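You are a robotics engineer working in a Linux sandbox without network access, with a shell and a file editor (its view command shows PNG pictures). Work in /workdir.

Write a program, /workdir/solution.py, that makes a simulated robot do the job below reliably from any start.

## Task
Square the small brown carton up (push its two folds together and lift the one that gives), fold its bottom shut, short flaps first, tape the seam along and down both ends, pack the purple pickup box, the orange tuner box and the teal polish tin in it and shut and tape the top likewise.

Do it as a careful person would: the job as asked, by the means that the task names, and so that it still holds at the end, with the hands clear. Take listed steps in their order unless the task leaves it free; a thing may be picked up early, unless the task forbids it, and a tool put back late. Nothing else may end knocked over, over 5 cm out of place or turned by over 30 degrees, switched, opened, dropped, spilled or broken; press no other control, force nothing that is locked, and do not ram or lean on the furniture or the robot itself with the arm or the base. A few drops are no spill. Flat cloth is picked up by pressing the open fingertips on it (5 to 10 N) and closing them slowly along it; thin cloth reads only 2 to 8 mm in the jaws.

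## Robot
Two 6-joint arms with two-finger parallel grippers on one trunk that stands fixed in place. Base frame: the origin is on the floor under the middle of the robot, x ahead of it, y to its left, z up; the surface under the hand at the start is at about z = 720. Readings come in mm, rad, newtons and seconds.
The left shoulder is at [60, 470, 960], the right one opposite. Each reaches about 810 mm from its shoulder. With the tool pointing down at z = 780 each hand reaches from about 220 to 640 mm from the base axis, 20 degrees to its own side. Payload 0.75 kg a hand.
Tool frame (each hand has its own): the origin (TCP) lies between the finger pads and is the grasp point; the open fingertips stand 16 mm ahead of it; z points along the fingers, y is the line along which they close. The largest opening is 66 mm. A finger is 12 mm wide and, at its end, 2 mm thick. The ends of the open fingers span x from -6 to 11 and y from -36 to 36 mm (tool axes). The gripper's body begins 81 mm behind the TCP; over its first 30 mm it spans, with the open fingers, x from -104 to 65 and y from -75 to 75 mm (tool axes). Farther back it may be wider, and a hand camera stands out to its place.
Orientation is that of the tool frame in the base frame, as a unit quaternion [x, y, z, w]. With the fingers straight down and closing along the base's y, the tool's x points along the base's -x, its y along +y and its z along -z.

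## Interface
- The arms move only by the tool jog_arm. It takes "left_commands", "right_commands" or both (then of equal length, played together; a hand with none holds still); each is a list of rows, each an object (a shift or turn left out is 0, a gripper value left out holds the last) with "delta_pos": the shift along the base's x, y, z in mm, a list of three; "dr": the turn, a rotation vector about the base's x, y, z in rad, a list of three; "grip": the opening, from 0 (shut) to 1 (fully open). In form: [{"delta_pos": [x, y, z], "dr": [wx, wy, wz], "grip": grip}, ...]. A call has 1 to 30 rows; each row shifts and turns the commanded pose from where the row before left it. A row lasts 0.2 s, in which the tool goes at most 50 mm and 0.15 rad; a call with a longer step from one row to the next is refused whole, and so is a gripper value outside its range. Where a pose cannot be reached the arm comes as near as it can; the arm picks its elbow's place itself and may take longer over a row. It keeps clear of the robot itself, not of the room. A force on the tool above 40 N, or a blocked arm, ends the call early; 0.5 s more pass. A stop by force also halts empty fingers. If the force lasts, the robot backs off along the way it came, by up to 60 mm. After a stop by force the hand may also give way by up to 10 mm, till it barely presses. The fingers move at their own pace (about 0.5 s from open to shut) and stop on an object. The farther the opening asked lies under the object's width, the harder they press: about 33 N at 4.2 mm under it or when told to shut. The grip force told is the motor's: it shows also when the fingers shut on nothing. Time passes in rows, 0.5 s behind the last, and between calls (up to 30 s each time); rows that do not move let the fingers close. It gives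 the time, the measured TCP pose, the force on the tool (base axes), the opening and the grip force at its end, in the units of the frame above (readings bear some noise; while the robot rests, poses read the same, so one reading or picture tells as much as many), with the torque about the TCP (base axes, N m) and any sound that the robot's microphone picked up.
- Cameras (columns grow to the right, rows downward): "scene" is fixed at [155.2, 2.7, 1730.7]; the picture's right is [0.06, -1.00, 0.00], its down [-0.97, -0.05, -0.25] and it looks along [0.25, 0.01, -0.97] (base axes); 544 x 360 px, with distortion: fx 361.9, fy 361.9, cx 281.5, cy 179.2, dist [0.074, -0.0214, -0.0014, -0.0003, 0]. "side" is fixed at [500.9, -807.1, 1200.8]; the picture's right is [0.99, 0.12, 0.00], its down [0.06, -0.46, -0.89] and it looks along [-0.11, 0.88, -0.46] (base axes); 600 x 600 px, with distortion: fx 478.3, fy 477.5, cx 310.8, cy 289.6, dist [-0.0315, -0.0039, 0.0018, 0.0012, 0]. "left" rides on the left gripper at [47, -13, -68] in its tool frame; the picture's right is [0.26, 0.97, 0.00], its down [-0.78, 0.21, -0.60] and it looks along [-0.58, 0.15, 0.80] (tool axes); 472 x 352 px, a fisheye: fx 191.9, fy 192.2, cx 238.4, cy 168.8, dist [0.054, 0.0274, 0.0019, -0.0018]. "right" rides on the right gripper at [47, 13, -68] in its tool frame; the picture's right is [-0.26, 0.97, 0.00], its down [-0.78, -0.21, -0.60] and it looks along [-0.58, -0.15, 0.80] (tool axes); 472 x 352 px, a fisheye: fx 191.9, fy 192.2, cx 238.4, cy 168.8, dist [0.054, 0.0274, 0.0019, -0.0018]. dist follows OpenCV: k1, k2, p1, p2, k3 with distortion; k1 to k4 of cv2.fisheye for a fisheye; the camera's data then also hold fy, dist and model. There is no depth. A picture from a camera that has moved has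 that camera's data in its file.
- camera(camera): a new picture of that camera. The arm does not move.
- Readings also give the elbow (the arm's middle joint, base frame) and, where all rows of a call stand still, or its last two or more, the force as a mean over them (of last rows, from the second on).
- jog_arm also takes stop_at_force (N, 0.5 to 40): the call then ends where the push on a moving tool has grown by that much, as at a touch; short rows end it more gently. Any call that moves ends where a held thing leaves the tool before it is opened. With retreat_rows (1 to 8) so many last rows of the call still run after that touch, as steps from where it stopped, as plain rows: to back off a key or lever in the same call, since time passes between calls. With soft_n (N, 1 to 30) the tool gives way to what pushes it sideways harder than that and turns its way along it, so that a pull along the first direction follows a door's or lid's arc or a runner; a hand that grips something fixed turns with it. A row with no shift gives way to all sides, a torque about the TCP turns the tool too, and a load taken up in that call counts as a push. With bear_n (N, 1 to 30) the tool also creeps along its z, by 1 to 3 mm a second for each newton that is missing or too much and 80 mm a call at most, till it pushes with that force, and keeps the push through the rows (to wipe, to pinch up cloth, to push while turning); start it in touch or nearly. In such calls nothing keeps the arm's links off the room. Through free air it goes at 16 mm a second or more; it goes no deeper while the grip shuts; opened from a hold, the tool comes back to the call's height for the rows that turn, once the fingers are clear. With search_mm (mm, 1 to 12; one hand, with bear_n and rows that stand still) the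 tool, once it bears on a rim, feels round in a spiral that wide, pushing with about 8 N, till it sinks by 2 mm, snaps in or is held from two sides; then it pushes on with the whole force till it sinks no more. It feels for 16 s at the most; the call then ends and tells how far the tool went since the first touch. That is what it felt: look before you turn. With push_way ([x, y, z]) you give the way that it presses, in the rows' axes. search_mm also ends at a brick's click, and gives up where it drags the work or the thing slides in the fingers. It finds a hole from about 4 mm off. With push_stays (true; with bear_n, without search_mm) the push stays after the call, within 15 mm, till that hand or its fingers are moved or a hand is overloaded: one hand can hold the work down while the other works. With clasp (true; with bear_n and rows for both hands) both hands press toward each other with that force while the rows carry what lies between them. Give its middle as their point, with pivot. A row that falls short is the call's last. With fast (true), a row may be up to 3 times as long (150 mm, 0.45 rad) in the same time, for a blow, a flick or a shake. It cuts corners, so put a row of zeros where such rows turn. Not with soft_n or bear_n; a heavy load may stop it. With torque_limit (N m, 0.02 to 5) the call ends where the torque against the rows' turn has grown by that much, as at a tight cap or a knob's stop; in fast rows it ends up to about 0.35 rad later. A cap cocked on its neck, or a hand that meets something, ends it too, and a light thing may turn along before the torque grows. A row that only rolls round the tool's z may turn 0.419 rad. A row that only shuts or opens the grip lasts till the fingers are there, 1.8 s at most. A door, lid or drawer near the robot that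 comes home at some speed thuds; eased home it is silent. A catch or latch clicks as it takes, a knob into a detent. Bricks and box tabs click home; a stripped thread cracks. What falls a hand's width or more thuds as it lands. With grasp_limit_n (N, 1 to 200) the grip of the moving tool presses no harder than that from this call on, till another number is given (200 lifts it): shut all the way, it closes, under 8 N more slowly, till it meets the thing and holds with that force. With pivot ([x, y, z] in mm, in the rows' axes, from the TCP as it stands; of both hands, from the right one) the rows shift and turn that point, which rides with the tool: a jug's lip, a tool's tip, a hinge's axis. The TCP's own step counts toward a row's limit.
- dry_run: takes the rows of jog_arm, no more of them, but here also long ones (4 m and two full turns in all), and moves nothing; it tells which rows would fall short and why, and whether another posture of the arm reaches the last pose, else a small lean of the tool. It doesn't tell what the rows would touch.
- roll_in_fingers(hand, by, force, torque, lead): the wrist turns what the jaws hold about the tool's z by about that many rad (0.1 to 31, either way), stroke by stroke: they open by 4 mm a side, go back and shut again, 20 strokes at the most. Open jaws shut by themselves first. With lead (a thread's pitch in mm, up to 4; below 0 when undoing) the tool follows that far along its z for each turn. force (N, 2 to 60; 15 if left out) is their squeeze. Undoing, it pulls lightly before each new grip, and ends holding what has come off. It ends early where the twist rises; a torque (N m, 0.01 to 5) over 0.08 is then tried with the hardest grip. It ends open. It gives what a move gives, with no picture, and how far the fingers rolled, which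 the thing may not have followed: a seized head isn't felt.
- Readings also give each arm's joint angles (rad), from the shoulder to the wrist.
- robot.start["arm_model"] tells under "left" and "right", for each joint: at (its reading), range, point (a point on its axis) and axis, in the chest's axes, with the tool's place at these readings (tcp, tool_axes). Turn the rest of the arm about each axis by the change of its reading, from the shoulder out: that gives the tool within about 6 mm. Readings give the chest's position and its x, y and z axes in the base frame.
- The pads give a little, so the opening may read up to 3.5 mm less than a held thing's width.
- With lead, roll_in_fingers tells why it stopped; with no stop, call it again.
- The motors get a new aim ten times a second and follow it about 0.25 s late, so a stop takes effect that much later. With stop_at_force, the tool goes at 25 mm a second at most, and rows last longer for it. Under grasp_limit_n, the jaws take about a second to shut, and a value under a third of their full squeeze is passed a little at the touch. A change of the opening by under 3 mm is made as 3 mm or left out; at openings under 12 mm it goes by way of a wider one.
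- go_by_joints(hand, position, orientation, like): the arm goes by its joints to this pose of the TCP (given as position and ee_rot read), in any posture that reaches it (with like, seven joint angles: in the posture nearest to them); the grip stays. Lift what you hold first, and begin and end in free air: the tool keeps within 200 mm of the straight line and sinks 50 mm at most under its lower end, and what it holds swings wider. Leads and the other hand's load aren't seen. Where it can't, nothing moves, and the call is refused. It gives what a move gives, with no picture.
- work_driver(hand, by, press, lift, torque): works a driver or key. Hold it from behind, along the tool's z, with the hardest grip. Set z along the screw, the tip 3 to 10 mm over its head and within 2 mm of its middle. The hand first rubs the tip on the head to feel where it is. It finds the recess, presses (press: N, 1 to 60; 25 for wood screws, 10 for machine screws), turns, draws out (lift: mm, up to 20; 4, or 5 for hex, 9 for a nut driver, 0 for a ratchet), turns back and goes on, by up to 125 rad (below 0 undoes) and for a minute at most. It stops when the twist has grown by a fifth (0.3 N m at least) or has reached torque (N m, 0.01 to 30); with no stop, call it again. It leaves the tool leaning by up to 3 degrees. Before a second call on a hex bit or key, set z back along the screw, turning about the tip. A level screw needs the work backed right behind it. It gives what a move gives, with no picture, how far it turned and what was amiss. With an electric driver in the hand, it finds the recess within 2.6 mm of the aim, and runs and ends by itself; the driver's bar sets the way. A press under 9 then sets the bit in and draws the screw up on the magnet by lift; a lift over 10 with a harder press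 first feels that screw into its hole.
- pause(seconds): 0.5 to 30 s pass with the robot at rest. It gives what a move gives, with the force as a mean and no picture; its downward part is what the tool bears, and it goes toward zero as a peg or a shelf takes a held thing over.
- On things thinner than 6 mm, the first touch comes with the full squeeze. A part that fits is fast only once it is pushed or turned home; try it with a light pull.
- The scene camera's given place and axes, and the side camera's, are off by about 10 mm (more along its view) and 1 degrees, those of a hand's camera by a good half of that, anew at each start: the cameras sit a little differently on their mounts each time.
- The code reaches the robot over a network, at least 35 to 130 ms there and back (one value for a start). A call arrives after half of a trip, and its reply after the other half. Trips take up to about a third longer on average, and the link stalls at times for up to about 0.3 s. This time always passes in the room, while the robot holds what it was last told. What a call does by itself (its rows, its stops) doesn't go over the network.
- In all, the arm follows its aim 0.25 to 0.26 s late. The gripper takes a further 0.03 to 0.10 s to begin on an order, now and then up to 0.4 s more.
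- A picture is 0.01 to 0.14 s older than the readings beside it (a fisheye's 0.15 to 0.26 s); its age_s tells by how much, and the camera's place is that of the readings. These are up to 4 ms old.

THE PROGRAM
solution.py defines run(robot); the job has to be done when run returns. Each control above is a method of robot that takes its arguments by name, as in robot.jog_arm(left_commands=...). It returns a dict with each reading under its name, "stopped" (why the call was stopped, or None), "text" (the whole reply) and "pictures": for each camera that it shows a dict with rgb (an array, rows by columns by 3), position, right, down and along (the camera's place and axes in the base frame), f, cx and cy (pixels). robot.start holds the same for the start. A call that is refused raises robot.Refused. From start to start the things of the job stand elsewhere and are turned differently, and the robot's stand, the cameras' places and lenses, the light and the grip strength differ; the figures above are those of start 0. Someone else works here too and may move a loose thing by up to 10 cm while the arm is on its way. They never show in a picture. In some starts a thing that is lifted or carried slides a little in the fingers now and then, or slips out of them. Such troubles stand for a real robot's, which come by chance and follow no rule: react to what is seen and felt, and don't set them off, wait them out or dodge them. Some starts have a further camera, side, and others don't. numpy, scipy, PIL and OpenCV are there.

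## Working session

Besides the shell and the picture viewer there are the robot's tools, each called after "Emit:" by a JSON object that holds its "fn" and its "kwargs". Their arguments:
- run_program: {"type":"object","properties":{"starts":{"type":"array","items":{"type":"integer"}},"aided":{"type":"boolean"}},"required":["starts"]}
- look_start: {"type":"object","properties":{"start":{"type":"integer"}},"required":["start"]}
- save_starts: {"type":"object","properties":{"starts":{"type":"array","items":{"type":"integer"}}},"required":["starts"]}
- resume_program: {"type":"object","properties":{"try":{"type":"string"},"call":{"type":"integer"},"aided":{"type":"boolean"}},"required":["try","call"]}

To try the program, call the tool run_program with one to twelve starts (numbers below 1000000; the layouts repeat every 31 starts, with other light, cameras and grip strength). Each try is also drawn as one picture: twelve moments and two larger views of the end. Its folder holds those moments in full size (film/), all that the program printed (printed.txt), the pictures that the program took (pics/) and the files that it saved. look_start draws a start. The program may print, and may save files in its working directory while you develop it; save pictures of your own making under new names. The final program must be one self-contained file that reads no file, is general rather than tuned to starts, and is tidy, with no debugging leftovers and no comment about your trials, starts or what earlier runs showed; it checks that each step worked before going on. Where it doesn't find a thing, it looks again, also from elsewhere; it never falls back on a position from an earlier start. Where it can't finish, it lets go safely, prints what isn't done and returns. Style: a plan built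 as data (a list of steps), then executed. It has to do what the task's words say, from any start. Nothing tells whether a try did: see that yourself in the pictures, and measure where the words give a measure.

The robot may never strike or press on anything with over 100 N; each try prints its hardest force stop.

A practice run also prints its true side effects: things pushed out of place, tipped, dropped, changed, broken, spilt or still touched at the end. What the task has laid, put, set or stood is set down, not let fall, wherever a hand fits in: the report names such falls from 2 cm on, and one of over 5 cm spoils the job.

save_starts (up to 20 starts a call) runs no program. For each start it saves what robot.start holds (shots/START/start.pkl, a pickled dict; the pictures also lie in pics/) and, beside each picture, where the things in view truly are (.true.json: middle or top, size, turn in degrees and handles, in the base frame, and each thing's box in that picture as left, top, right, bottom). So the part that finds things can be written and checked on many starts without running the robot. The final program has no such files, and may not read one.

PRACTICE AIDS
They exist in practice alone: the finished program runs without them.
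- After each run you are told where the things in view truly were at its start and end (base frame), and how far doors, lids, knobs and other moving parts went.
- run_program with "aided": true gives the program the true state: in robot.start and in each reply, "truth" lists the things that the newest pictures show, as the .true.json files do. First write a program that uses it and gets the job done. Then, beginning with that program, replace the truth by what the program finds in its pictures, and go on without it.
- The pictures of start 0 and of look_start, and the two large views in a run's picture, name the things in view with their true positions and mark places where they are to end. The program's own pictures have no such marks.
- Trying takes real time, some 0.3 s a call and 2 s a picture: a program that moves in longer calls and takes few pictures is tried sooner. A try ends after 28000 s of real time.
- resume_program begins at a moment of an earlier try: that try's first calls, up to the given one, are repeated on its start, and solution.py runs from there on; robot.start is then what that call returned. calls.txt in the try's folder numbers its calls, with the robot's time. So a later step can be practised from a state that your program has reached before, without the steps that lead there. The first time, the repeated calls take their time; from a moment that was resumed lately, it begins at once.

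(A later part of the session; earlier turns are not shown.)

```bash
cd /workdir && cat src/b_arm.py
```

```text
# ---------------------------------------------------------------------------------------------------------------------
# The arms: kinematics, bulk and motion. Poses are true ones; the joints' zero errors are taken out on the way in and out.
# ---------------------------------------------------------------------------------------------------------------------
UPPER_ARM, FOREARM, WRIST, ELBOW_SET = 305.9, 300.0, 199.8, 0.1965
LOWEST, HIGHEST = vec(-3.0, -1.76, 0.09, -3.0, -1.78, -3.0), vec(3.0, 1.168, 3.05, 3.0, 2.145, 3.0)
STIFFNESS = vec(75, 265, 227, 40, 120, 11) * 1000
FRICTION = np.radians([0.2, 0.73, 0.5, 0.2, 0.2, 0.2])
JAWS = 66.0
TIP, TIP_LOW, TIP_HIGH = vec(2.5, 0, 16), vec(9, 0, 16), vec(-4, 0, 16)
PLATE = Box(vec(-60, 0, 777), np.eye(3), vec(480, 1300, 114))


class Trouble(Exception):
    """A step went wrong in a way that a fresh attempt may mend."""


@dataclass
class Pose:
    """A pose of the tool, with the opening in mm and the force that it is to exert at a point of the tool."""
    p: np.ndarray
    R: np.ndarray
    gap: float = None
    force: np.ndarray = (0, 0, 0)
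    contact: np.ndarray = (0, 0, 0)

    @classmethod
    def touching(cls, point, R, contact=TIP, gap=None, force=(0, 0, 0)):
        return cls(point - R @ contact, R, gap, force, contact)

    def __add__(self, shift):
        return replace(self, p=self.p + shift)

    def back(self, distance):
        return self + -self.R[:, 2] * distance

    def point(self, local=None):
        return self.p + self.R @ (self.contact if local is None else local)

    def toward(self, other, share):
        """The pose so far along the straight way of the other's point of contact."""
        a, b = self.point(other.contact), other.point()
        return Pose.touching(a + (b - a) * share, rotation(turn_between(self.R, other.R) * share) @ self.R, other.contact,
                             other.gap, np.multiply(self.force, 1 - share) + np.multiply(other.force, share))

    def turned(self, axis, angle, about):
        return replace(self, p=about + turn(axis, angle) @ (self.p - about), R=turn(axis, angle) @ self.R)


def in_step(paths, speed, spin):
    """Each hand's poses row by row, so that all reach their next pose together. The first pose is where it stands."""
    rows = {hand: path[:1] for hand, path in paths.items()}
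    for i in range(1, max(map(len, paths.values()))):
        legs = {hand: (rows[hand][-1], path[min(i, len(path) - 1)]) for hand, path in paths.items()}
        seconds = max(max(norm(b.p - a.p) / speed, norm(turn_between(a.R, b.R)) / spin,
                          norm(np.subtract(b.force, a.force)) * 2 / speed) for a, b in legs.values())
        count = max(1, int(np.ceil(seconds / 0.2 - 0.01)))
        for hand, (a, b) in legs.items():
            rows[hand] += [a.toward(b, share) for share in np.arange(1, count + 1) / count]
    return rows


def spin(axis, angles):
    """Matrices of turns, in radians, about the y axis (1) or the z axis (2)."""
    i, j = (axis + 1) % 3, (axis + 2) % 3
    m = np.zeros(np.shape(angles) + (3, 3))
    m[..., axis, axis], m[..., i, i], m[..., j, j] = 1, np.cos(angles), np.cos(angles)
    m[..., j, i], m[..., i, j] = np.sin(angles), -np.sin(angles)
    return m


def gripper_parts(gap, side):
    """Corner points, in the tool's axes, of the fingers, the rail, the two cameras and the motor."""
    def block(xs, ys, zs):
        return list(product(xs, ys, zs))

    fingers = [sum((block((2.5 - w, 2.5 + w), (s * gap / 2, s * (gap / 2 + t)), [z])
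                    for z, w, t in ((16, 6.5, 2), (-17, 17, 12), (-50, 28, 22), (-81, 28, 30))), []) for s in (1, -1)]
    mount = [(x, y, z) for x, z in ((-101, -96), (-63, -113), (-111, -117), (-73, -140), (-30, -140)) for y in (-22, 22)]
    return [np.array(part, float) for part in (
        *fingers, block((-35, 35), (-75, -25, 25, 75), (-81, -111)), mount,
        block((29, 65), (-13 * side - 18, -13 * side + 18), (-50, -86)), block((-32, 32), (-35, 35), (-125, -170)))]


class Hand:
    def __init__(self, name):
        self.name, self.side = name, 1 if name == 'left' else -1
        self.shoulder = vec(60, 470 * self.side, 960)
        self.zero_error, self.mount_error, self.bias, self.sag = np.zeros(6), np.zeros(6), np.zeros(3), np.zeros(3)
        self.reading = self.at = self.joints = self.force = self.gap = None
        self.goal = self.sent = self.aim = self.lag = None
        self.holds = self.held = self.source = None

    def read(self, reply):
        def value(key):
            return np.array(reply[f'{self.name}_{key}'], float)

        self.reading = Pose(value('position'), Rotation.from_quat(value('ee_rot')).as_matrix())
        self.joints = value('joint angles')[[0, 1, 3, 4, 5, 6]] + self.zero_error
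        self.force, self.gap = value('ft_force'), float(value('opening'))
        true, told = self.pose(self.joints), self.pose(self.joints - self.zero_error)
        self.at = Pose(self.reading.p + true.p - told.p - self.bias, true.R @ told.R.T @ self.reading.R)

    def halt(self, sent=None):
        """Go on from where the hand stands, after a move that did not run to its end."""
        self.goal, self.sent, self.aim, self.lag = self.at, sent or self.reading, self.joints, np.zeros(6)

    @property
    def miss(self):
        """How far the point of contact lies from where it was sent."""
        return self.at.point(self.goal.contact) - self.goal.point()

    @property
    def load(self):
        return self.held.boxes() if self.held else []

    def learn(self, error):
        """Take the readings to be off by so much more, as a touch or a look has shown."""
        self.bias, self.at, self.goal = self.bias + error, self.at + -error, self.goal + -error

    def links(self, q):
        """Elbow, wrist, TCP and the axes of forearm, wrist and tool at the joint angles."""
        base = spin(2, -self.side * q[..., 0])
        elbow = self.shoulder + (base @ spin(1, q[..., 1] + ELBOW_SET))[..., 2] * UPPER_ARM
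        forearm = base @ spin(1, q[..., 1] + q[..., 2])
        wrist, rolled = elbow + forearm[..., 2] * FOREARM, forearm @ spin(2, -self.side * q[..., 3])
        tool = rolled @ spin(1, q[..., 4]) @ spin(2, -self.side * q[..., 5])
        return elbow, wrist, wrist + tool[..., 2] * WRIST, forearm, rolled, tool

    def pose(self, q):
        links = self.links(q)
        return Pose(links[2], links[5])

    def span(self, pose):
        """How far the wrist is from the shoulder. Near its full stretch of 606 mm the arm grows slack."""
        return norm(pose.back(WRIST).p - self.shoulder)

    def solve(self, places, axes, flipped):
        """Joint angles for a run of poses, with the wrist bent one way or the other, and the reach left over in mm."""
        w = places - axes[..., 2] * WRIST - self.shoulder
        toward, span = np.arctan2(w[:, 1], w[:, 0]), norm(w)
        bend = np.arccos(np.clip((span ** 2 - UPPER_ARM ** 2 - FOREARM ** 2) / (2 * UPPER_ARM * FOREARM), -1, 0.995))
        lift = np.arctan2(norm(w[:, :2]), w[:, 2]) - np.arctan2(FOREARM * np.sin(bend), UPPER_ARM + FOREARM * np.cos(bend))
        m = (spin(2, toward) @ spin(1, lift + bend)).transpose(0, 2, 1) @ axes
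        s = -1 if flipped else 1
        q = np.column_stack([-self.side * toward, lift - ELBOW_SET, bend + ELBOW_SET,
                             -self.side * np.arctan2(s * m[:, 1, 2], s * m[:, 0, 2]),
                             s * np.arccos(np.clip(m[:, 2, 2], -1, 1)),
                             -self.side * np.arctan2(s * m[:, 2, 1], -s * m[:, 2, 0])])
        return np.unwrap(q, axis=0), 600 - span

    def joints_near(self, pose, near):
        options = [self.solve(pose.p[None], pose.R[None], flipped)[0][0] for flipped in (False, True)]
        return min((near + wrap(q - near, 2 * np.pi) for q in options), key=lambda q: np.abs(q - near).sum())

    def track(self, poses, flipped):
        """The joint angles along the poses, and the least room that they leave to a joint's end or a wild swing."""
        q, spare = self.solve(np.array([pose.p for pose in poses]), np.array([pose.R for pose in poses]), flipped)
        told = q - self.zero_error
        jump = np.abs(np.diff(q, axis=0, prepend=q[:1])).max()
        return q, min((told - LOWEST).min(), (HIGHEST - told).min(), spare.min() / 100, 0.7 - jump)

    def bulk(self, q, gap=JAWS):
        """Points on the gripper, its load and the forearm for each row of joint angles, and how thick each is."""
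        elbow, wrist, tcp, _, _, tool = self.links(q)
        local = np.concatenate(gripper_parts(gap, self.side) + [box.corners() for box in self.load])
        arm = [wrist + (elbow - wrist) * share for share in np.linspace(0, 1, 6)]
        points = np.concatenate([tcp[:, None] + local @ tool.transpose(0, 2, 1), np.stack(arm, 1)], 1)
        return points, np.r_[np.zeros(len(local)), np.full(6, 42)]

    def clearance(self, q, boxes, gap=JAWS):
        """How near the arm comes to any of the boxes, for each row of joint angles."""
        points, thick = self.bulk(q, gap)
        return np.min([(box.distance(points) - thick).min(1) for box in [PLATE, *boxes]], axis=0)

    def boxes(self, q=None):
        """The gripper, its load and the forearm as obstacles for the other arm."""
        elbow, wrist, tcp, forearm, _, tool = self.links(self.joints if q is None else q)
        parts = [Box((part.max(0) + part.min(0)) / 2, np.eye(3), np.ptp(part, axis=0))
                 for part in gripper_parts(20 if self.held else JAWS, self.side)]
        return [Box(tcp + tool @ box.middle, tool @ box.axes, box.size) for box in parts + self.load] + [
            Box((elbow + wrist) / 2, forearm, vec(80, 80, FOREARM + 80))]

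    def give(self, q, goal):
        """How far the soft joints yield to the goal's force and to the weight of the load."""
        elbow, wrist, _, forearm, rolled, tool = self.links(q)
        axes = [-self.side * Z, forearm[:, 1], forearm[:, 1], -self.side * forearm[:, 2], rolled[:, 1], -self.side * tool[:, 2]]
        pivots = np.array([self.shoulder, self.shoulder, elbow, wrist, wrist, wrist])
        moments = np.cross(goal.point() - pivots, goal.force)
        if self.held:
            moments += np.cross(goal.point(self.held.middle) - pivots, Z * self.held.weight)
        return (moments * axes).sum(1) / STIFFNESS

    def commands(self, goals):
        """What to ask for so that the arm passes through the goals with their forces, despite softness and friction."""
        q, asked = self.joints, []
        for goal in goals:
            q = self.joints_near(goal + (self.bias + self.sag), q)
            aim = q + self.give(q, goal)
            self.goal, self.aim, self.lag = goal, aim, np.clip(self.lag + 8 * (aim - self.aim), -FRICTION, FRICTION)
            told = aim + self.lag - self.zero_error
            asked.append(replace(self.pose(told + np.clip(told.clip(LOWEST, HIGHEST) - told, -0.06, 0.06)), gap=goal.gap))
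        return asked


class Rig:
    """Both arms. Moves take a dict from a hand to a pose or a list of poses."""

    def __init__(self, robot):
        self.robot, self.left, self.right = robot, Hand('left'), Hand('right')
        self.hands, self.reply, self.sounds = (self.left, self.right), robot.start, ''
        for hand in self.hands:
            hand.read(robot.start)
            hand.halt()

    def other(self, hand):
        return self.right if hand is self.left else self.left

    def call(self, name, **arguments):
        reply = getattr(self.robot, name)(**arguments)
        if 'left_position' in reply:
            self.reply = reply
            for hand in self.hands:
                hand.read(reply)
        self.sounds += ' '.join(re.findall(r'heard: (.*)', reply['text']))
        return reply

    def wait(self, seconds):
        self.call('pause', seconds=seconds)

    def send(self, commands, **options):
        """Play commanded poses, a row each, and go on after one that falls a little short. True if a wanted touch ended it."""
        rows = in_step({hand: [hand.sent, *poses] for hand, poses in commands.items()}, 245, 42)
        for first in range(0, len(rows[next(iter(rows))]) - 1, 30):
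            parts = {hand: poses[first:first + 31] for hand, poses in rows.items()}
            reply = self.call('jog_arm', **options, **{f'{hand.name}_commands': [
                {'delta_pos': (b.p - a.p).tolist(), 'dr': np.radians(turn_between(a.R, b.R)).tolist(),
                 **({} if b.gap is None else {'grip': float(np.clip(b.gap / JAWS, 0, 1))})}
                for a, b in zip(part, part[1:])] for hand, part in parts.items()})
            short = re.search(r'out of reach[^\n]*?row (\d+)', reply['text'])
            misses = re.findall(r'short by ([\d.]+) mm and ([\d.]+) rad', reply['text'])
            touched = re.search(r'row (\d+).*as was asked', reply['stopped'] or '')
            brushed = re.search(r'row (\d+) \((\w+) hand.*left the tool', reply['stopped'] or '')
            if brushed and not getattr(self, brushed[2]).holds:
                for hand in parts:
                    hand.sent = hand.reading
                return self.send({hand: poses[first + int(brushed[1]):] for hand, poses in rows.items()}, **options)
            if short and misses and not reply['stopped'] and (np.array(misses, float) <= (12, 0.06)).all():
                rest = {hand: poses[first + int(short[1]) + 1:] for hand, poses in rows.items()}
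                for hand, part in parts.items():
                    hand.sent = hand.reading if f'{hand.name} hand out of reach' in reply['text'] else part[int(short[1])]
                    if hand.sent is hand.reading and not rest[hand]:
                        hand.halt()
                return self.send(rest, **options)
            for hand, part in parts.items():
                if touched:
                    a, b = part[int(touched[1]) - 1:][:2]
                    way = unit(b.p - a.p)
                    hand.halt(Pose(a.p + way * ((hand.reading.p - a.p) @ way), b.R))
                    hand.sag = hand.sag - way * min(0, hand.sag @ way)
                elif f'{hand.name} hand out of reach' in reply['text']:
                    hand.halt()
                elif short:
                    hand.halt(part[int(short[1])])
                else:
                    hand.sent = part[-1]
            if touched:
                return True
            if reply['stopped']:
                for hand in self.hands:
                    hand.halt()
            if reply['stopped'] or short:
                raise Trouble(reply['stopped'] or 'a pose was out of reach')
        return False

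    def move(self, goals, speed=150, spin=35, **options):
        paths = {hand: [hand.goal, *(poses if isinstance(poses, list) else [poses])] for hand, poses in goals.items()}
        return self.send({hand: hand.commands(rows[1:]) for hand, rows in in_step(paths, speed, spin).items()}, **options)

    def shift(self, shifts, **options):
        return self.move({hand: replace(hand.goal + by, gap=None, force=(0, 0, 0)) for hand, by in shifts.items()}, **options)

    def grip(self, gaps, **options):
        self.send({hand: [replace(hand.sent, gap=gap)] for hand, gap in gaps.items()}, **options)

    def let_go(self, hand, gap):
        hand.holds = hand.held = None
        self.grip({hand: gap})

    def settle(self, goals, within=2.0, rounds=2, **options):
        """Move, then take up the sag that the readings show."""
        self.move(goals, **options)
        for _ in range(rounds):
            off = {hand: replace(hand.goal, gap=None) for hand in goals if norm(hand.miss) > within}
            if not off:
                break
            for hand in off:
                hand.sag = np.clip(hand.sag - hand.miss, -30, 30)
            self.move(off)

    def release(self, *hands):
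        """Stop pushing, and stay where the hands are."""
        for hand in hands:
            hand.sag = np.zeros(3)
        self.move({hand: hand.at for hand in hands}, speed=60)

    def touch(self, hand, way, expected, beyond=12, force=3):
        """Feel along the way for something that should lie so far ahead. A stop well short of it is only friction."""
        start = hand.at.p
        for _ in range(3):
            self.shift({hand: way * 2.5}, speed=12)
            if not self.shift({hand: way * (expected + beyond - (hand.at.p - start) @ way)}, speed=12, stop_at_force=force):
                return False
            if (hand.at.p - start) @ way > expected - 8:
                break
            force += 1.5
        return True

    def feel(self, hand, pose, way=-Z):
        """Move on till the hand touches as it would in the pose, and learn from that where it is."""
        if not self.touch(hand, way, (pose.p - hand.at.p) @ way):
            raise Trouble(f'the {hand.name} hand does not touch where it should')
        hand.learn(way * ((hand.at.p - pose.p) @ way))

    def routes(self, hand, goal, boxes):
        """Ways by the joints to the goal's joint angles, with the shoulder drawn back more or less, the best first."""
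        boxes, found = [*boxes, *self.other(hand).boxes(), Box(vec(500, 0, TABLE - 50), np.eye(3), vec(2e3, 3e3, 100))], []
        for lifts in product((0, 0.14, 0.3, 0.5), repeat=2):
            stops = [q - vec(0, lift, 0, 0, 0, 0) for q, lift in zip((hand.joints, goal), lifts)]
            legs = [np.linspace(a, b, int(np.abs(b - a).max() / 0.09) + 2)
                    for a, b in zip([hand.joints, *stops], [*stops, goal])]
            room = hand.clearance(np.concatenate(legs), boxes)
            gone = np.cumsum(np.abs(np.diff(np.concatenate(legs), axis=0, prepend=[hand.joints])).max(1))
            wanted = np.minimum(np.minimum(room[0] - 4 + gone * 60, room[-1] - 4 + (gone[-1] - gone) * 60), 40)
            flips = stops[0][4] * stops[1][4] < 0
            fault = max(0, (wanted - room).max(), flips * (70 - hand.clearance(legs[1], boxes).min()) / 2)
            found.append((fault + 4 * sum(lifts), fault, flips, legs))
        return [route[1:] for route in sorted(found, key=lambda route: route[0])]

    def by_joints(self, hand, joints):
        """Leave the way to the robot. False if it finds none."""
        told = joints - hand.zero_error
        pose = hand.pose(told)
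        try:
            reply = self.call('go_by_joints', hand=hand.name, position=pose.p.tolist(),
                              orientation=Rotation.from_matrix(pose.R).as_quat().tolist(), like=np.insert(told, 2, 0).tolist())
        except self.robot.Refused:
            return False
        hand.halt(None if reply['stopped'] else pose)
        if reply['stopped']:
            raise Trouble(reply['stopped'])
        return True

    def swing(self, hand, goal, boxes, gap=None, speed=220):
        """Go through free air to the goal's joint angles."""
        hand.learn(-hand.bias)
        hand.sag, hand.goal = np.zeros(3), hand.at
        for fault, flips, legs in self.routes(hand, goal, boxes)[:6]:
            if fault > 28:
                break
            out, across, back = [[replace(hand.pose(q), gap=gap) for q in leg[1:]] for leg in legs]
            if not flips:
                self.move({hand: out + across + back}, speed, 40)
                return
            self.move({hand: out}, speed, 40)
            if self.by_joints(hand, legs[1][-1]):
                self.move({hand: back}, speed, 40)
                return
        raise Trouble(f'the {hand.name} arm finds no free way')
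```

```bash
cd /workdir && cat src/h_flaps.py src/y_plan.py
```

```text
# ---------------------------------------------------------------------------------------------------------------------
# Folding the upper flaps of the standing carton
# ---------------------------------------------------------------------------------------------------------------------
HANDED = 1
STANCES = list(product((0, -8, 8), (54, 48, 60)))


def pinching(carton, wall, roll, bend):
    """The hand's pose with a short flap, bent so far, between its fingers."""
    hinge, out = carton.hinge(wall)
    return Pose(hinge + Z * (FLAP - 20), aim(azimuth(out) + roll, 0)).turned(np.cross(out, Z), bend, hinge)


def set_in_place(job, goal, wall=RIGHT, bend=0):
    """Carry the carton by a short flap to the goal, then bend that flap in while turning its wall square."""
    def path(carton, roll):
        first = carton.bends[carton.upper_end, wall]
        pinch, end = (pinching(place, wall, roll, first) for place in (carton, goal.sheared(carton.shear)))
        bent = [pinching(goal.sheared(shear), wall, roll, angle)
                for shear, angle in np.linspace((carton.shear, first), (95, bend), 5)[1:] if bend]
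        return [replace(pinch.back(60), gap=36), pinch, pinch + Z * 14, end + Z * 14, end, *bent]

    hand = job.right
    roll = min((90, -90), key=lambda roll: job.effort({hand: path(job.carton, roll)}, 'carton'))
    job.reach(hand, path(job.carton, roll), 'carton')
    above, pinch, lifted, over, down, *bent = path(job.check('carton', hand), roll)
    job.settle({hand: above.toward(pinch, 0.25)}, speed=70)
    job.move({hand: pinch}, speed=60)
    job.grasp(hand, 'flap', 0.3, 8)
    job.settle({hand: [lifted, over]}, speed=60, spin=20)
    job.move({hand: down}, speed=25)
    sh(job, 'down', hand)
    if bend:
        job.move({hand: bent}, spin=16)
        job.wait(3)
        sh(job, 'bent', hand)
        job.move({hand: pinching(goal.sheared(92), wall, roll, bend * 0.55)}, spin=18)
    job.let_go(hand, 40)
    job.shift({hand: -hand.at.R[:, 2] * 80}, speed=80)
    bends = job.carton.bends[job.carton.upper_end].copy()
    bends[wall] = max(bends[wall], bend * 0.55)
    job.see('carton', *(goal.bent(*bends).sheared(shear) for shear in ((88, 79) if bend else (90,))))


def from_end(carton, hand, stance, depth, side, height, roll=0, gap=0, force=(0, 0, 0)):
    """A hand that reaches in from its own end of the carton, swerved and tilted by the stance.

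    Its inner fingertip lies so far in from that end, in from the hand's own long flap, and above the hinges."""
    along = carton.axes[:, 0] * hand.side
    inward = np.cross(Z, along) * HANDED
    R = aim(azimuth(along) + stance[0], stance[1])
    point = carton.middle + along * (depth - LONG / 2) + inward * (side - SHORT / 2) + Z * (LONG_HINGE + height)
    return Pose.touching(point, turn(np.cross(Z, inward), roll) @ R, TIP + Y * np.sign(R[:, 1] @ inward) * gap / 2, gap,
                         along * force[0] + inward * force[1] - Z * force[2])


def short_push(carton, hand, stance):
    bend = carton.bends[carton.upper_end, LEFT if hand.side > 0 else RIGHT]
    arc = [from_end(carton, hand, stance, 45 * sind(angle) - 5 * cosd(angle), 70, 45 * cosd(angle) + 7 * sind(angle) - 3.5,
                    force=(push * cosd(angle), 0, push * sind(angle)))
           for angle, push in (*zip((0, 15, 30), (0, 0, 1) if bend > 15 else (3, 6, 5)), (50, 2), (70, 3), (90, 4), (104, 4))]
    under = [from_end(carton, hand, stance, depth, 70, height) for depth, height in (
        ((-75, 90), (-70, 24)) if bend < -12 else ((-35, 90), (-25, 42)))]
    return [*under, *arc, from_end(carton, hand, stance, 5, 70, 45), from_end(carton, hand, stance, -35, 70, 90)]


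def spreading(carton, hand, stance):
    """Shut fingers inside a long flap, which bend it out of the short flaps' way."""
    return [from_end(carton, hand, (stance[0], stance[1] - 8), *place) for place in (
        (85, 30, 130), (100, 28, 52), (100, -20, 48), (100, 22, 55), (85, 22, 130))]


def forking(carton, hand, stance):
    """Open fingers astride a long flap: the inner one holds the short flap down, the outer one rolls the long flap over."""
    def on_rim(roll, gap, side, push, down=14):
        pose = from_end(carton, hand, stance, 38, side, 0, roll, gap, (0, push, down))
        finger = gripper_parts(gap, hand.side)[0 if pose.contact[1] > 0 else 1] @ pose.R.T + pose.p - pose.point()
        tips, roots, along = finger[:4], finger[8:12], carton.axes[:, 0] * hand.side
        share = (-38 - tips @ along) / ((roots - tips) @ along)
        return pose + -Z * ((tips + (roots - tips) * share[:, None])[:, 2].min() + 2)

    return [from_end(carton, hand, stance, *place, gap=JAWS) for place in ((-35, 34, 90), (-25, 34, 36), (20, 34, 30))] + [
        on_rim(*stage) for stage in ((0, 66, 34, 0), (22, 66, 35, 1), (36, 64, 37, 4), (46, 57, 39, 5), (54, 46, 42, 4),
                                     (58, 35, 44, 3), (61, 24, 46, 2), (61, 24, 46, 0, 0), (60, 36, 45, 0, 0),
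                                     (58, 48, 43, 0, 0), (56, 60, 42, 0, 0))] + [
        from_end(carton, hand, stance, depth, 42, height, 56, 60) for depth, height in ((38, 9), (-30, 14), (-40, 70))]


def long_push(carton, hand, stance):
    stance = (stance[0], stance[1] - 8)
    arc = [from_end(carton, hand, stance, 100, 46 * sind(bend) - 4 * cosd(bend), 46 * cosd(bend) + 7 * sind(bend),
                    force=(0, push * cosd(bend), push * sind(bend)))
           for bend, push in ((15, 0), (30, 2), (45, 4), (60, 5), (75, 6), (90, 8))]
    return [from_end(carton, hand, stance, 70, -20, 120), from_end(carton, hand, stance, 100, -12, 55), *arc,
            from_end(carton, hand, stance, 100, 5, 60), from_end(carton, hand, stance, 60, -10, 130)]


def see_short_flaps(job):
    """See from both ends whether each short flap leans out, stands upright or is folded."""
    views = job.views(*job.hands, fixed=['scene'])
    for wall in RIGHT, LEFT:
        bends = job.carton.upper_bends
        job.look('carton', views, [job.carton.bent(*np.where(np.arange(4) == wall, bend, bends)) for bend in (-35, 0, 28, 62)])


def take_stance(job, moves):
    """Bring both hands to where they can best make the moves, and give their paths after a last look."""
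    stances = {}
    for hand in job.hands:
        stances[hand] = min(STANCES, key=lambda stance: job.effort({hand: moves(job.carton, hand, stance)}, 'carton')
                            + STANCES.index(stance) / 50)
        job.reach(hand, moves(job.carton, hand, stances[hand]), 'carton')
    log('  stances', *stances.values())
    if job.carton.upper_bends[[FRONT, BACK]].max() < 15:
        see_short_flaps(job)
    carton = job.check('carton', *job.hands)
    return list(zip(*(moves(carton, hand, stances[hand]) for hand in job.hands)))


def follow(job, pairs, bearing=False, **options):
    """Move both hands on, then make up for how far each has been pushed aside. Bearing hands find their own height."""
    job.move(job.both(pairs), **options)
    sh(job, '', *job.hands)
    for hand in job.hands:
        hand.sag = hand.sag - np.clip(at_height(hand.miss, 0) * 0.4, -3, 3)
        if bearing:
            hand.learn(Z * np.clip(hand.miss[2], -5, 5))


def spread_long_flaps(job):
    _, inside, out, back, clear = take_stance(job, spreading)
    job.settle(job.both([inside]), speed=70)
    follow(job, [out], speed=30)
    job.move(job.both([back, clear]), speed=70)
    job.see('carton', job.carton.bent(*job.carton.upper_bends * (0, 1, 0, 1) - (8, 0, 8, 0)))


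def push_short_flaps(job, start, ready, *rest):
    """Push both short flaps in from either end, unless they catch on the long ones."""
    *arc, back, clear = rest
    job.settle(job.both([ready]))
    follow(job, arc[:3], speed=25)
    if sum(hand.miss @ job.carton.axes[:, 0] * -hand.side for hand in job.hands) > 24:
        job.move(job.both([ready, start]), speed=60)
    else:
        follow(job, arc[3:5], speed=30)
        follow(job, arc[5:], speed=30)
        job.wait(4)
        job.release(*job.hands)
        job.move(job.both([back, clear]), speed=80)
        job.things['carton'] = job.carton.bent(0, 62, 0, 62)
    job.see('carton')


def fold_short_flaps(job):
    for wall in RIGHT, LEFT:
        if job.carton.upper_end == BOTTOM and (wall not in job.creased or job.carton.shear < 80):
            set_in_place(job, standing_carton(*site(job, *WORK), BOTTOM), wall, 51)
            job.creased.add(wall)
    if abs(job.carton.shear - 90) > 10:
        raise Trouble('the walls do not stand square')
    for again in (False, True, True):
        bring(job, *WORK, ease=1 + again)
        path = take_stance(job, short_push)
        front, right, back, left = job.carton.upper_bends
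        if min(right, left) > 42:
            return
        if again or max(front, back) > 8:
            spread_long_flaps(job)
            path = take_stance(job, short_push)
        push_short_flaps(job, *path)
    raise Trouble('a short flap has not stayed folded')


def roll_long_flaps(job):
    """Roll the long flaps part of the way over the short ones, which would else stand in their way."""
    _, ready, over, *rolls, loose, out, clear = take_stance(job, forking)
    job.settle(job.both([ready]))
    job.move(job.both([over]), speed=50)
    sags, pressing, easing = [hand.sag for hand in job.hands], rolls[:-4], rolls[-4:]
    try:
        for pair in pressing:
            follow(job, [pair], bearing=True, speed=35, spin=20)
        job.wait(5)
    except Trouble as trouble:
        print(f'rolling the long flaps: {trouble}')
        easing = easing[1:]
    job.left.sag, job.right.sag = sags
    for pair in easing:
        job.move(job.both([pair]), speed=40)
        sh(job, 'eased', *job.hands)
    job.move(job.both([loose]), speed=30)
    sh(job, 'loose', *job.hands)
    job.move(job.both([out, clear]), speed=60)
    job.see('carton', *(job.carton.bent(long, short, long, short) for long, short in ((27, 85), (12, 72), (0, 62))))
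    if job.carton.upper_bends[[FRONT, BACK]].min() < 12:
        raise Trouble('a long flap has not come over the short ones')


def fold_long_flaps(job):
    bring(job, *WORK, ease=2)
    if job.carton.upper_bends[[FRONT, BACK]].min() < 20:
        roll_long_flaps(job)
    _, ready, *arc, back, clear = take_stance(job, long_push)
    job.settle(job.both([ready]))
    for part in (arc[:2], arc[2:4], arc[4:]):
        follow(job, part, speed=30)
    job.wait(5)
    job.release(*job.hands)
    job.move(job.both([back, clear]), speed=80)
    job.see('carton', job.carton.bent(54, 87, 54, 87), job.carton.bent(30, 80, 30, 80))
    if job.carton.upper_bends[[FRONT, BACK]].min() < 42:
        raise Trouble('a long flap has not stayed folded')


# ---------------------------------------------------------------------------------------------------------------------
# The plan
# ---------------------------------------------------------------------------------------------------------------------
ATTEMPTS = 5
PLAN = [
    ('look round and calibrate', survey),
    ('square the carton up', square_up),
    ('stand it on end', stand_up),
    ('fold the short bottom flaps', fold_short_flaps),
    ('fold the long bottom flaps', fold_long_flaps),
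    ('tape the bottom', tape),
    ('leave the gun where it was', straighten_gun),
    ('turn the carton over', turn_over),
    ('pack the purple box', pack, 'purple box'),
    ('pack the orange box', pack, 'orange box'),
    ('pack the tin', pack, 'tin'),
    ('fold the short top flaps', fold_short_flaps),
    ('fold the long top flaps', fold_long_flaps),
    ('tape the top', tape),
    ('leave the gun where it was', straighten_gun),
]


def let_go_safely(job):
    """Put down what the hands hold, and draw them back the way their fingers point."""
    job.release(job.right)
    if job.right.holds == 'gun' and job.right.held and job.right.gap > 10:
        lift_off(job)
        put_gun_back(job)
    job.release(job.left)
    for hand in sorted(job.hands, key=lambda hand: bool(hand.held)):
        name = hand.holds
        job.gun_astray |= name == 'gun'
        if hand.held and hand.gap < 10:
            job.things[name] = hand.held.carried(hand.at).laid()
            job.let_go(hand, JAWS)
        elif hand.held:
            high = max(hand.at.p[2], CARRYING)
            job.move({hand: [replace(pose, p=at_height(pose.p, high)) for pose in (hand.at, hand.source)]}, speed=100)
            set_down(job, hand, name, hand.source)
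        elif name:
            job.let_go(hand, min(JAWS, hand.gap + 30))
        if hand.clearance(hand.joints[None], job.obstacles())[0] < 25:
            job.move({hand: [hand.goal.back(60), hand.goal.back(60) + Z * 50]}, speed=60)
        job.park(hand)


def find_carton(job):
    """Find the carton again, however far it stands open or its upper flaps are folded."""
    carton = job.carton
    shapes = [carton.sheared(shear) for shear in SHEARS] if carton.lying else [
        carton.bent(long, short, long, short) for long, short in ((0, 0), (0, 25), (0, 62), (25, 86), (52, 87))]
    job.park()
    views = job.views()
    places = [place for shape in [carton, *shapes] for _, place in sweep(shape, views, 90, np.arange(-30, 31, 3), 2)]
    if not job.look('carton', views, [carton, *places]):
        job.see('carton', carton, *shapes)


def attempt(job, what, do, *arguments):
    """Do a step, and after any trouble look afresh and try again. False if it cannot be done."""
    for number in range(ATTEMPTS):
        try:
            if number and 'carton' in job.things:
                find_carton(job)
            if job.gun_astray:
                recover_gun(job)
            do(job, *arguments)
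            return True
        except Exception as trouble:
            print(f'{what}: {trouble}')
            job.noted_trouble(trouble)
        for _ in range(3):
            try:
                let_go_safely(job)
                break
            except Exception as trouble:
                print(f'letting go: {trouble}')
    return False


def run(robot):
    job = Job(robot)
    for number, step in enumerate(PLAN):
        if not attempt(job, *step):
            print('Not done: ' + '; '.join(what for what, *_ in PLAN[number:]))
            return
    print('The carton is packed, shut and taped.')
```

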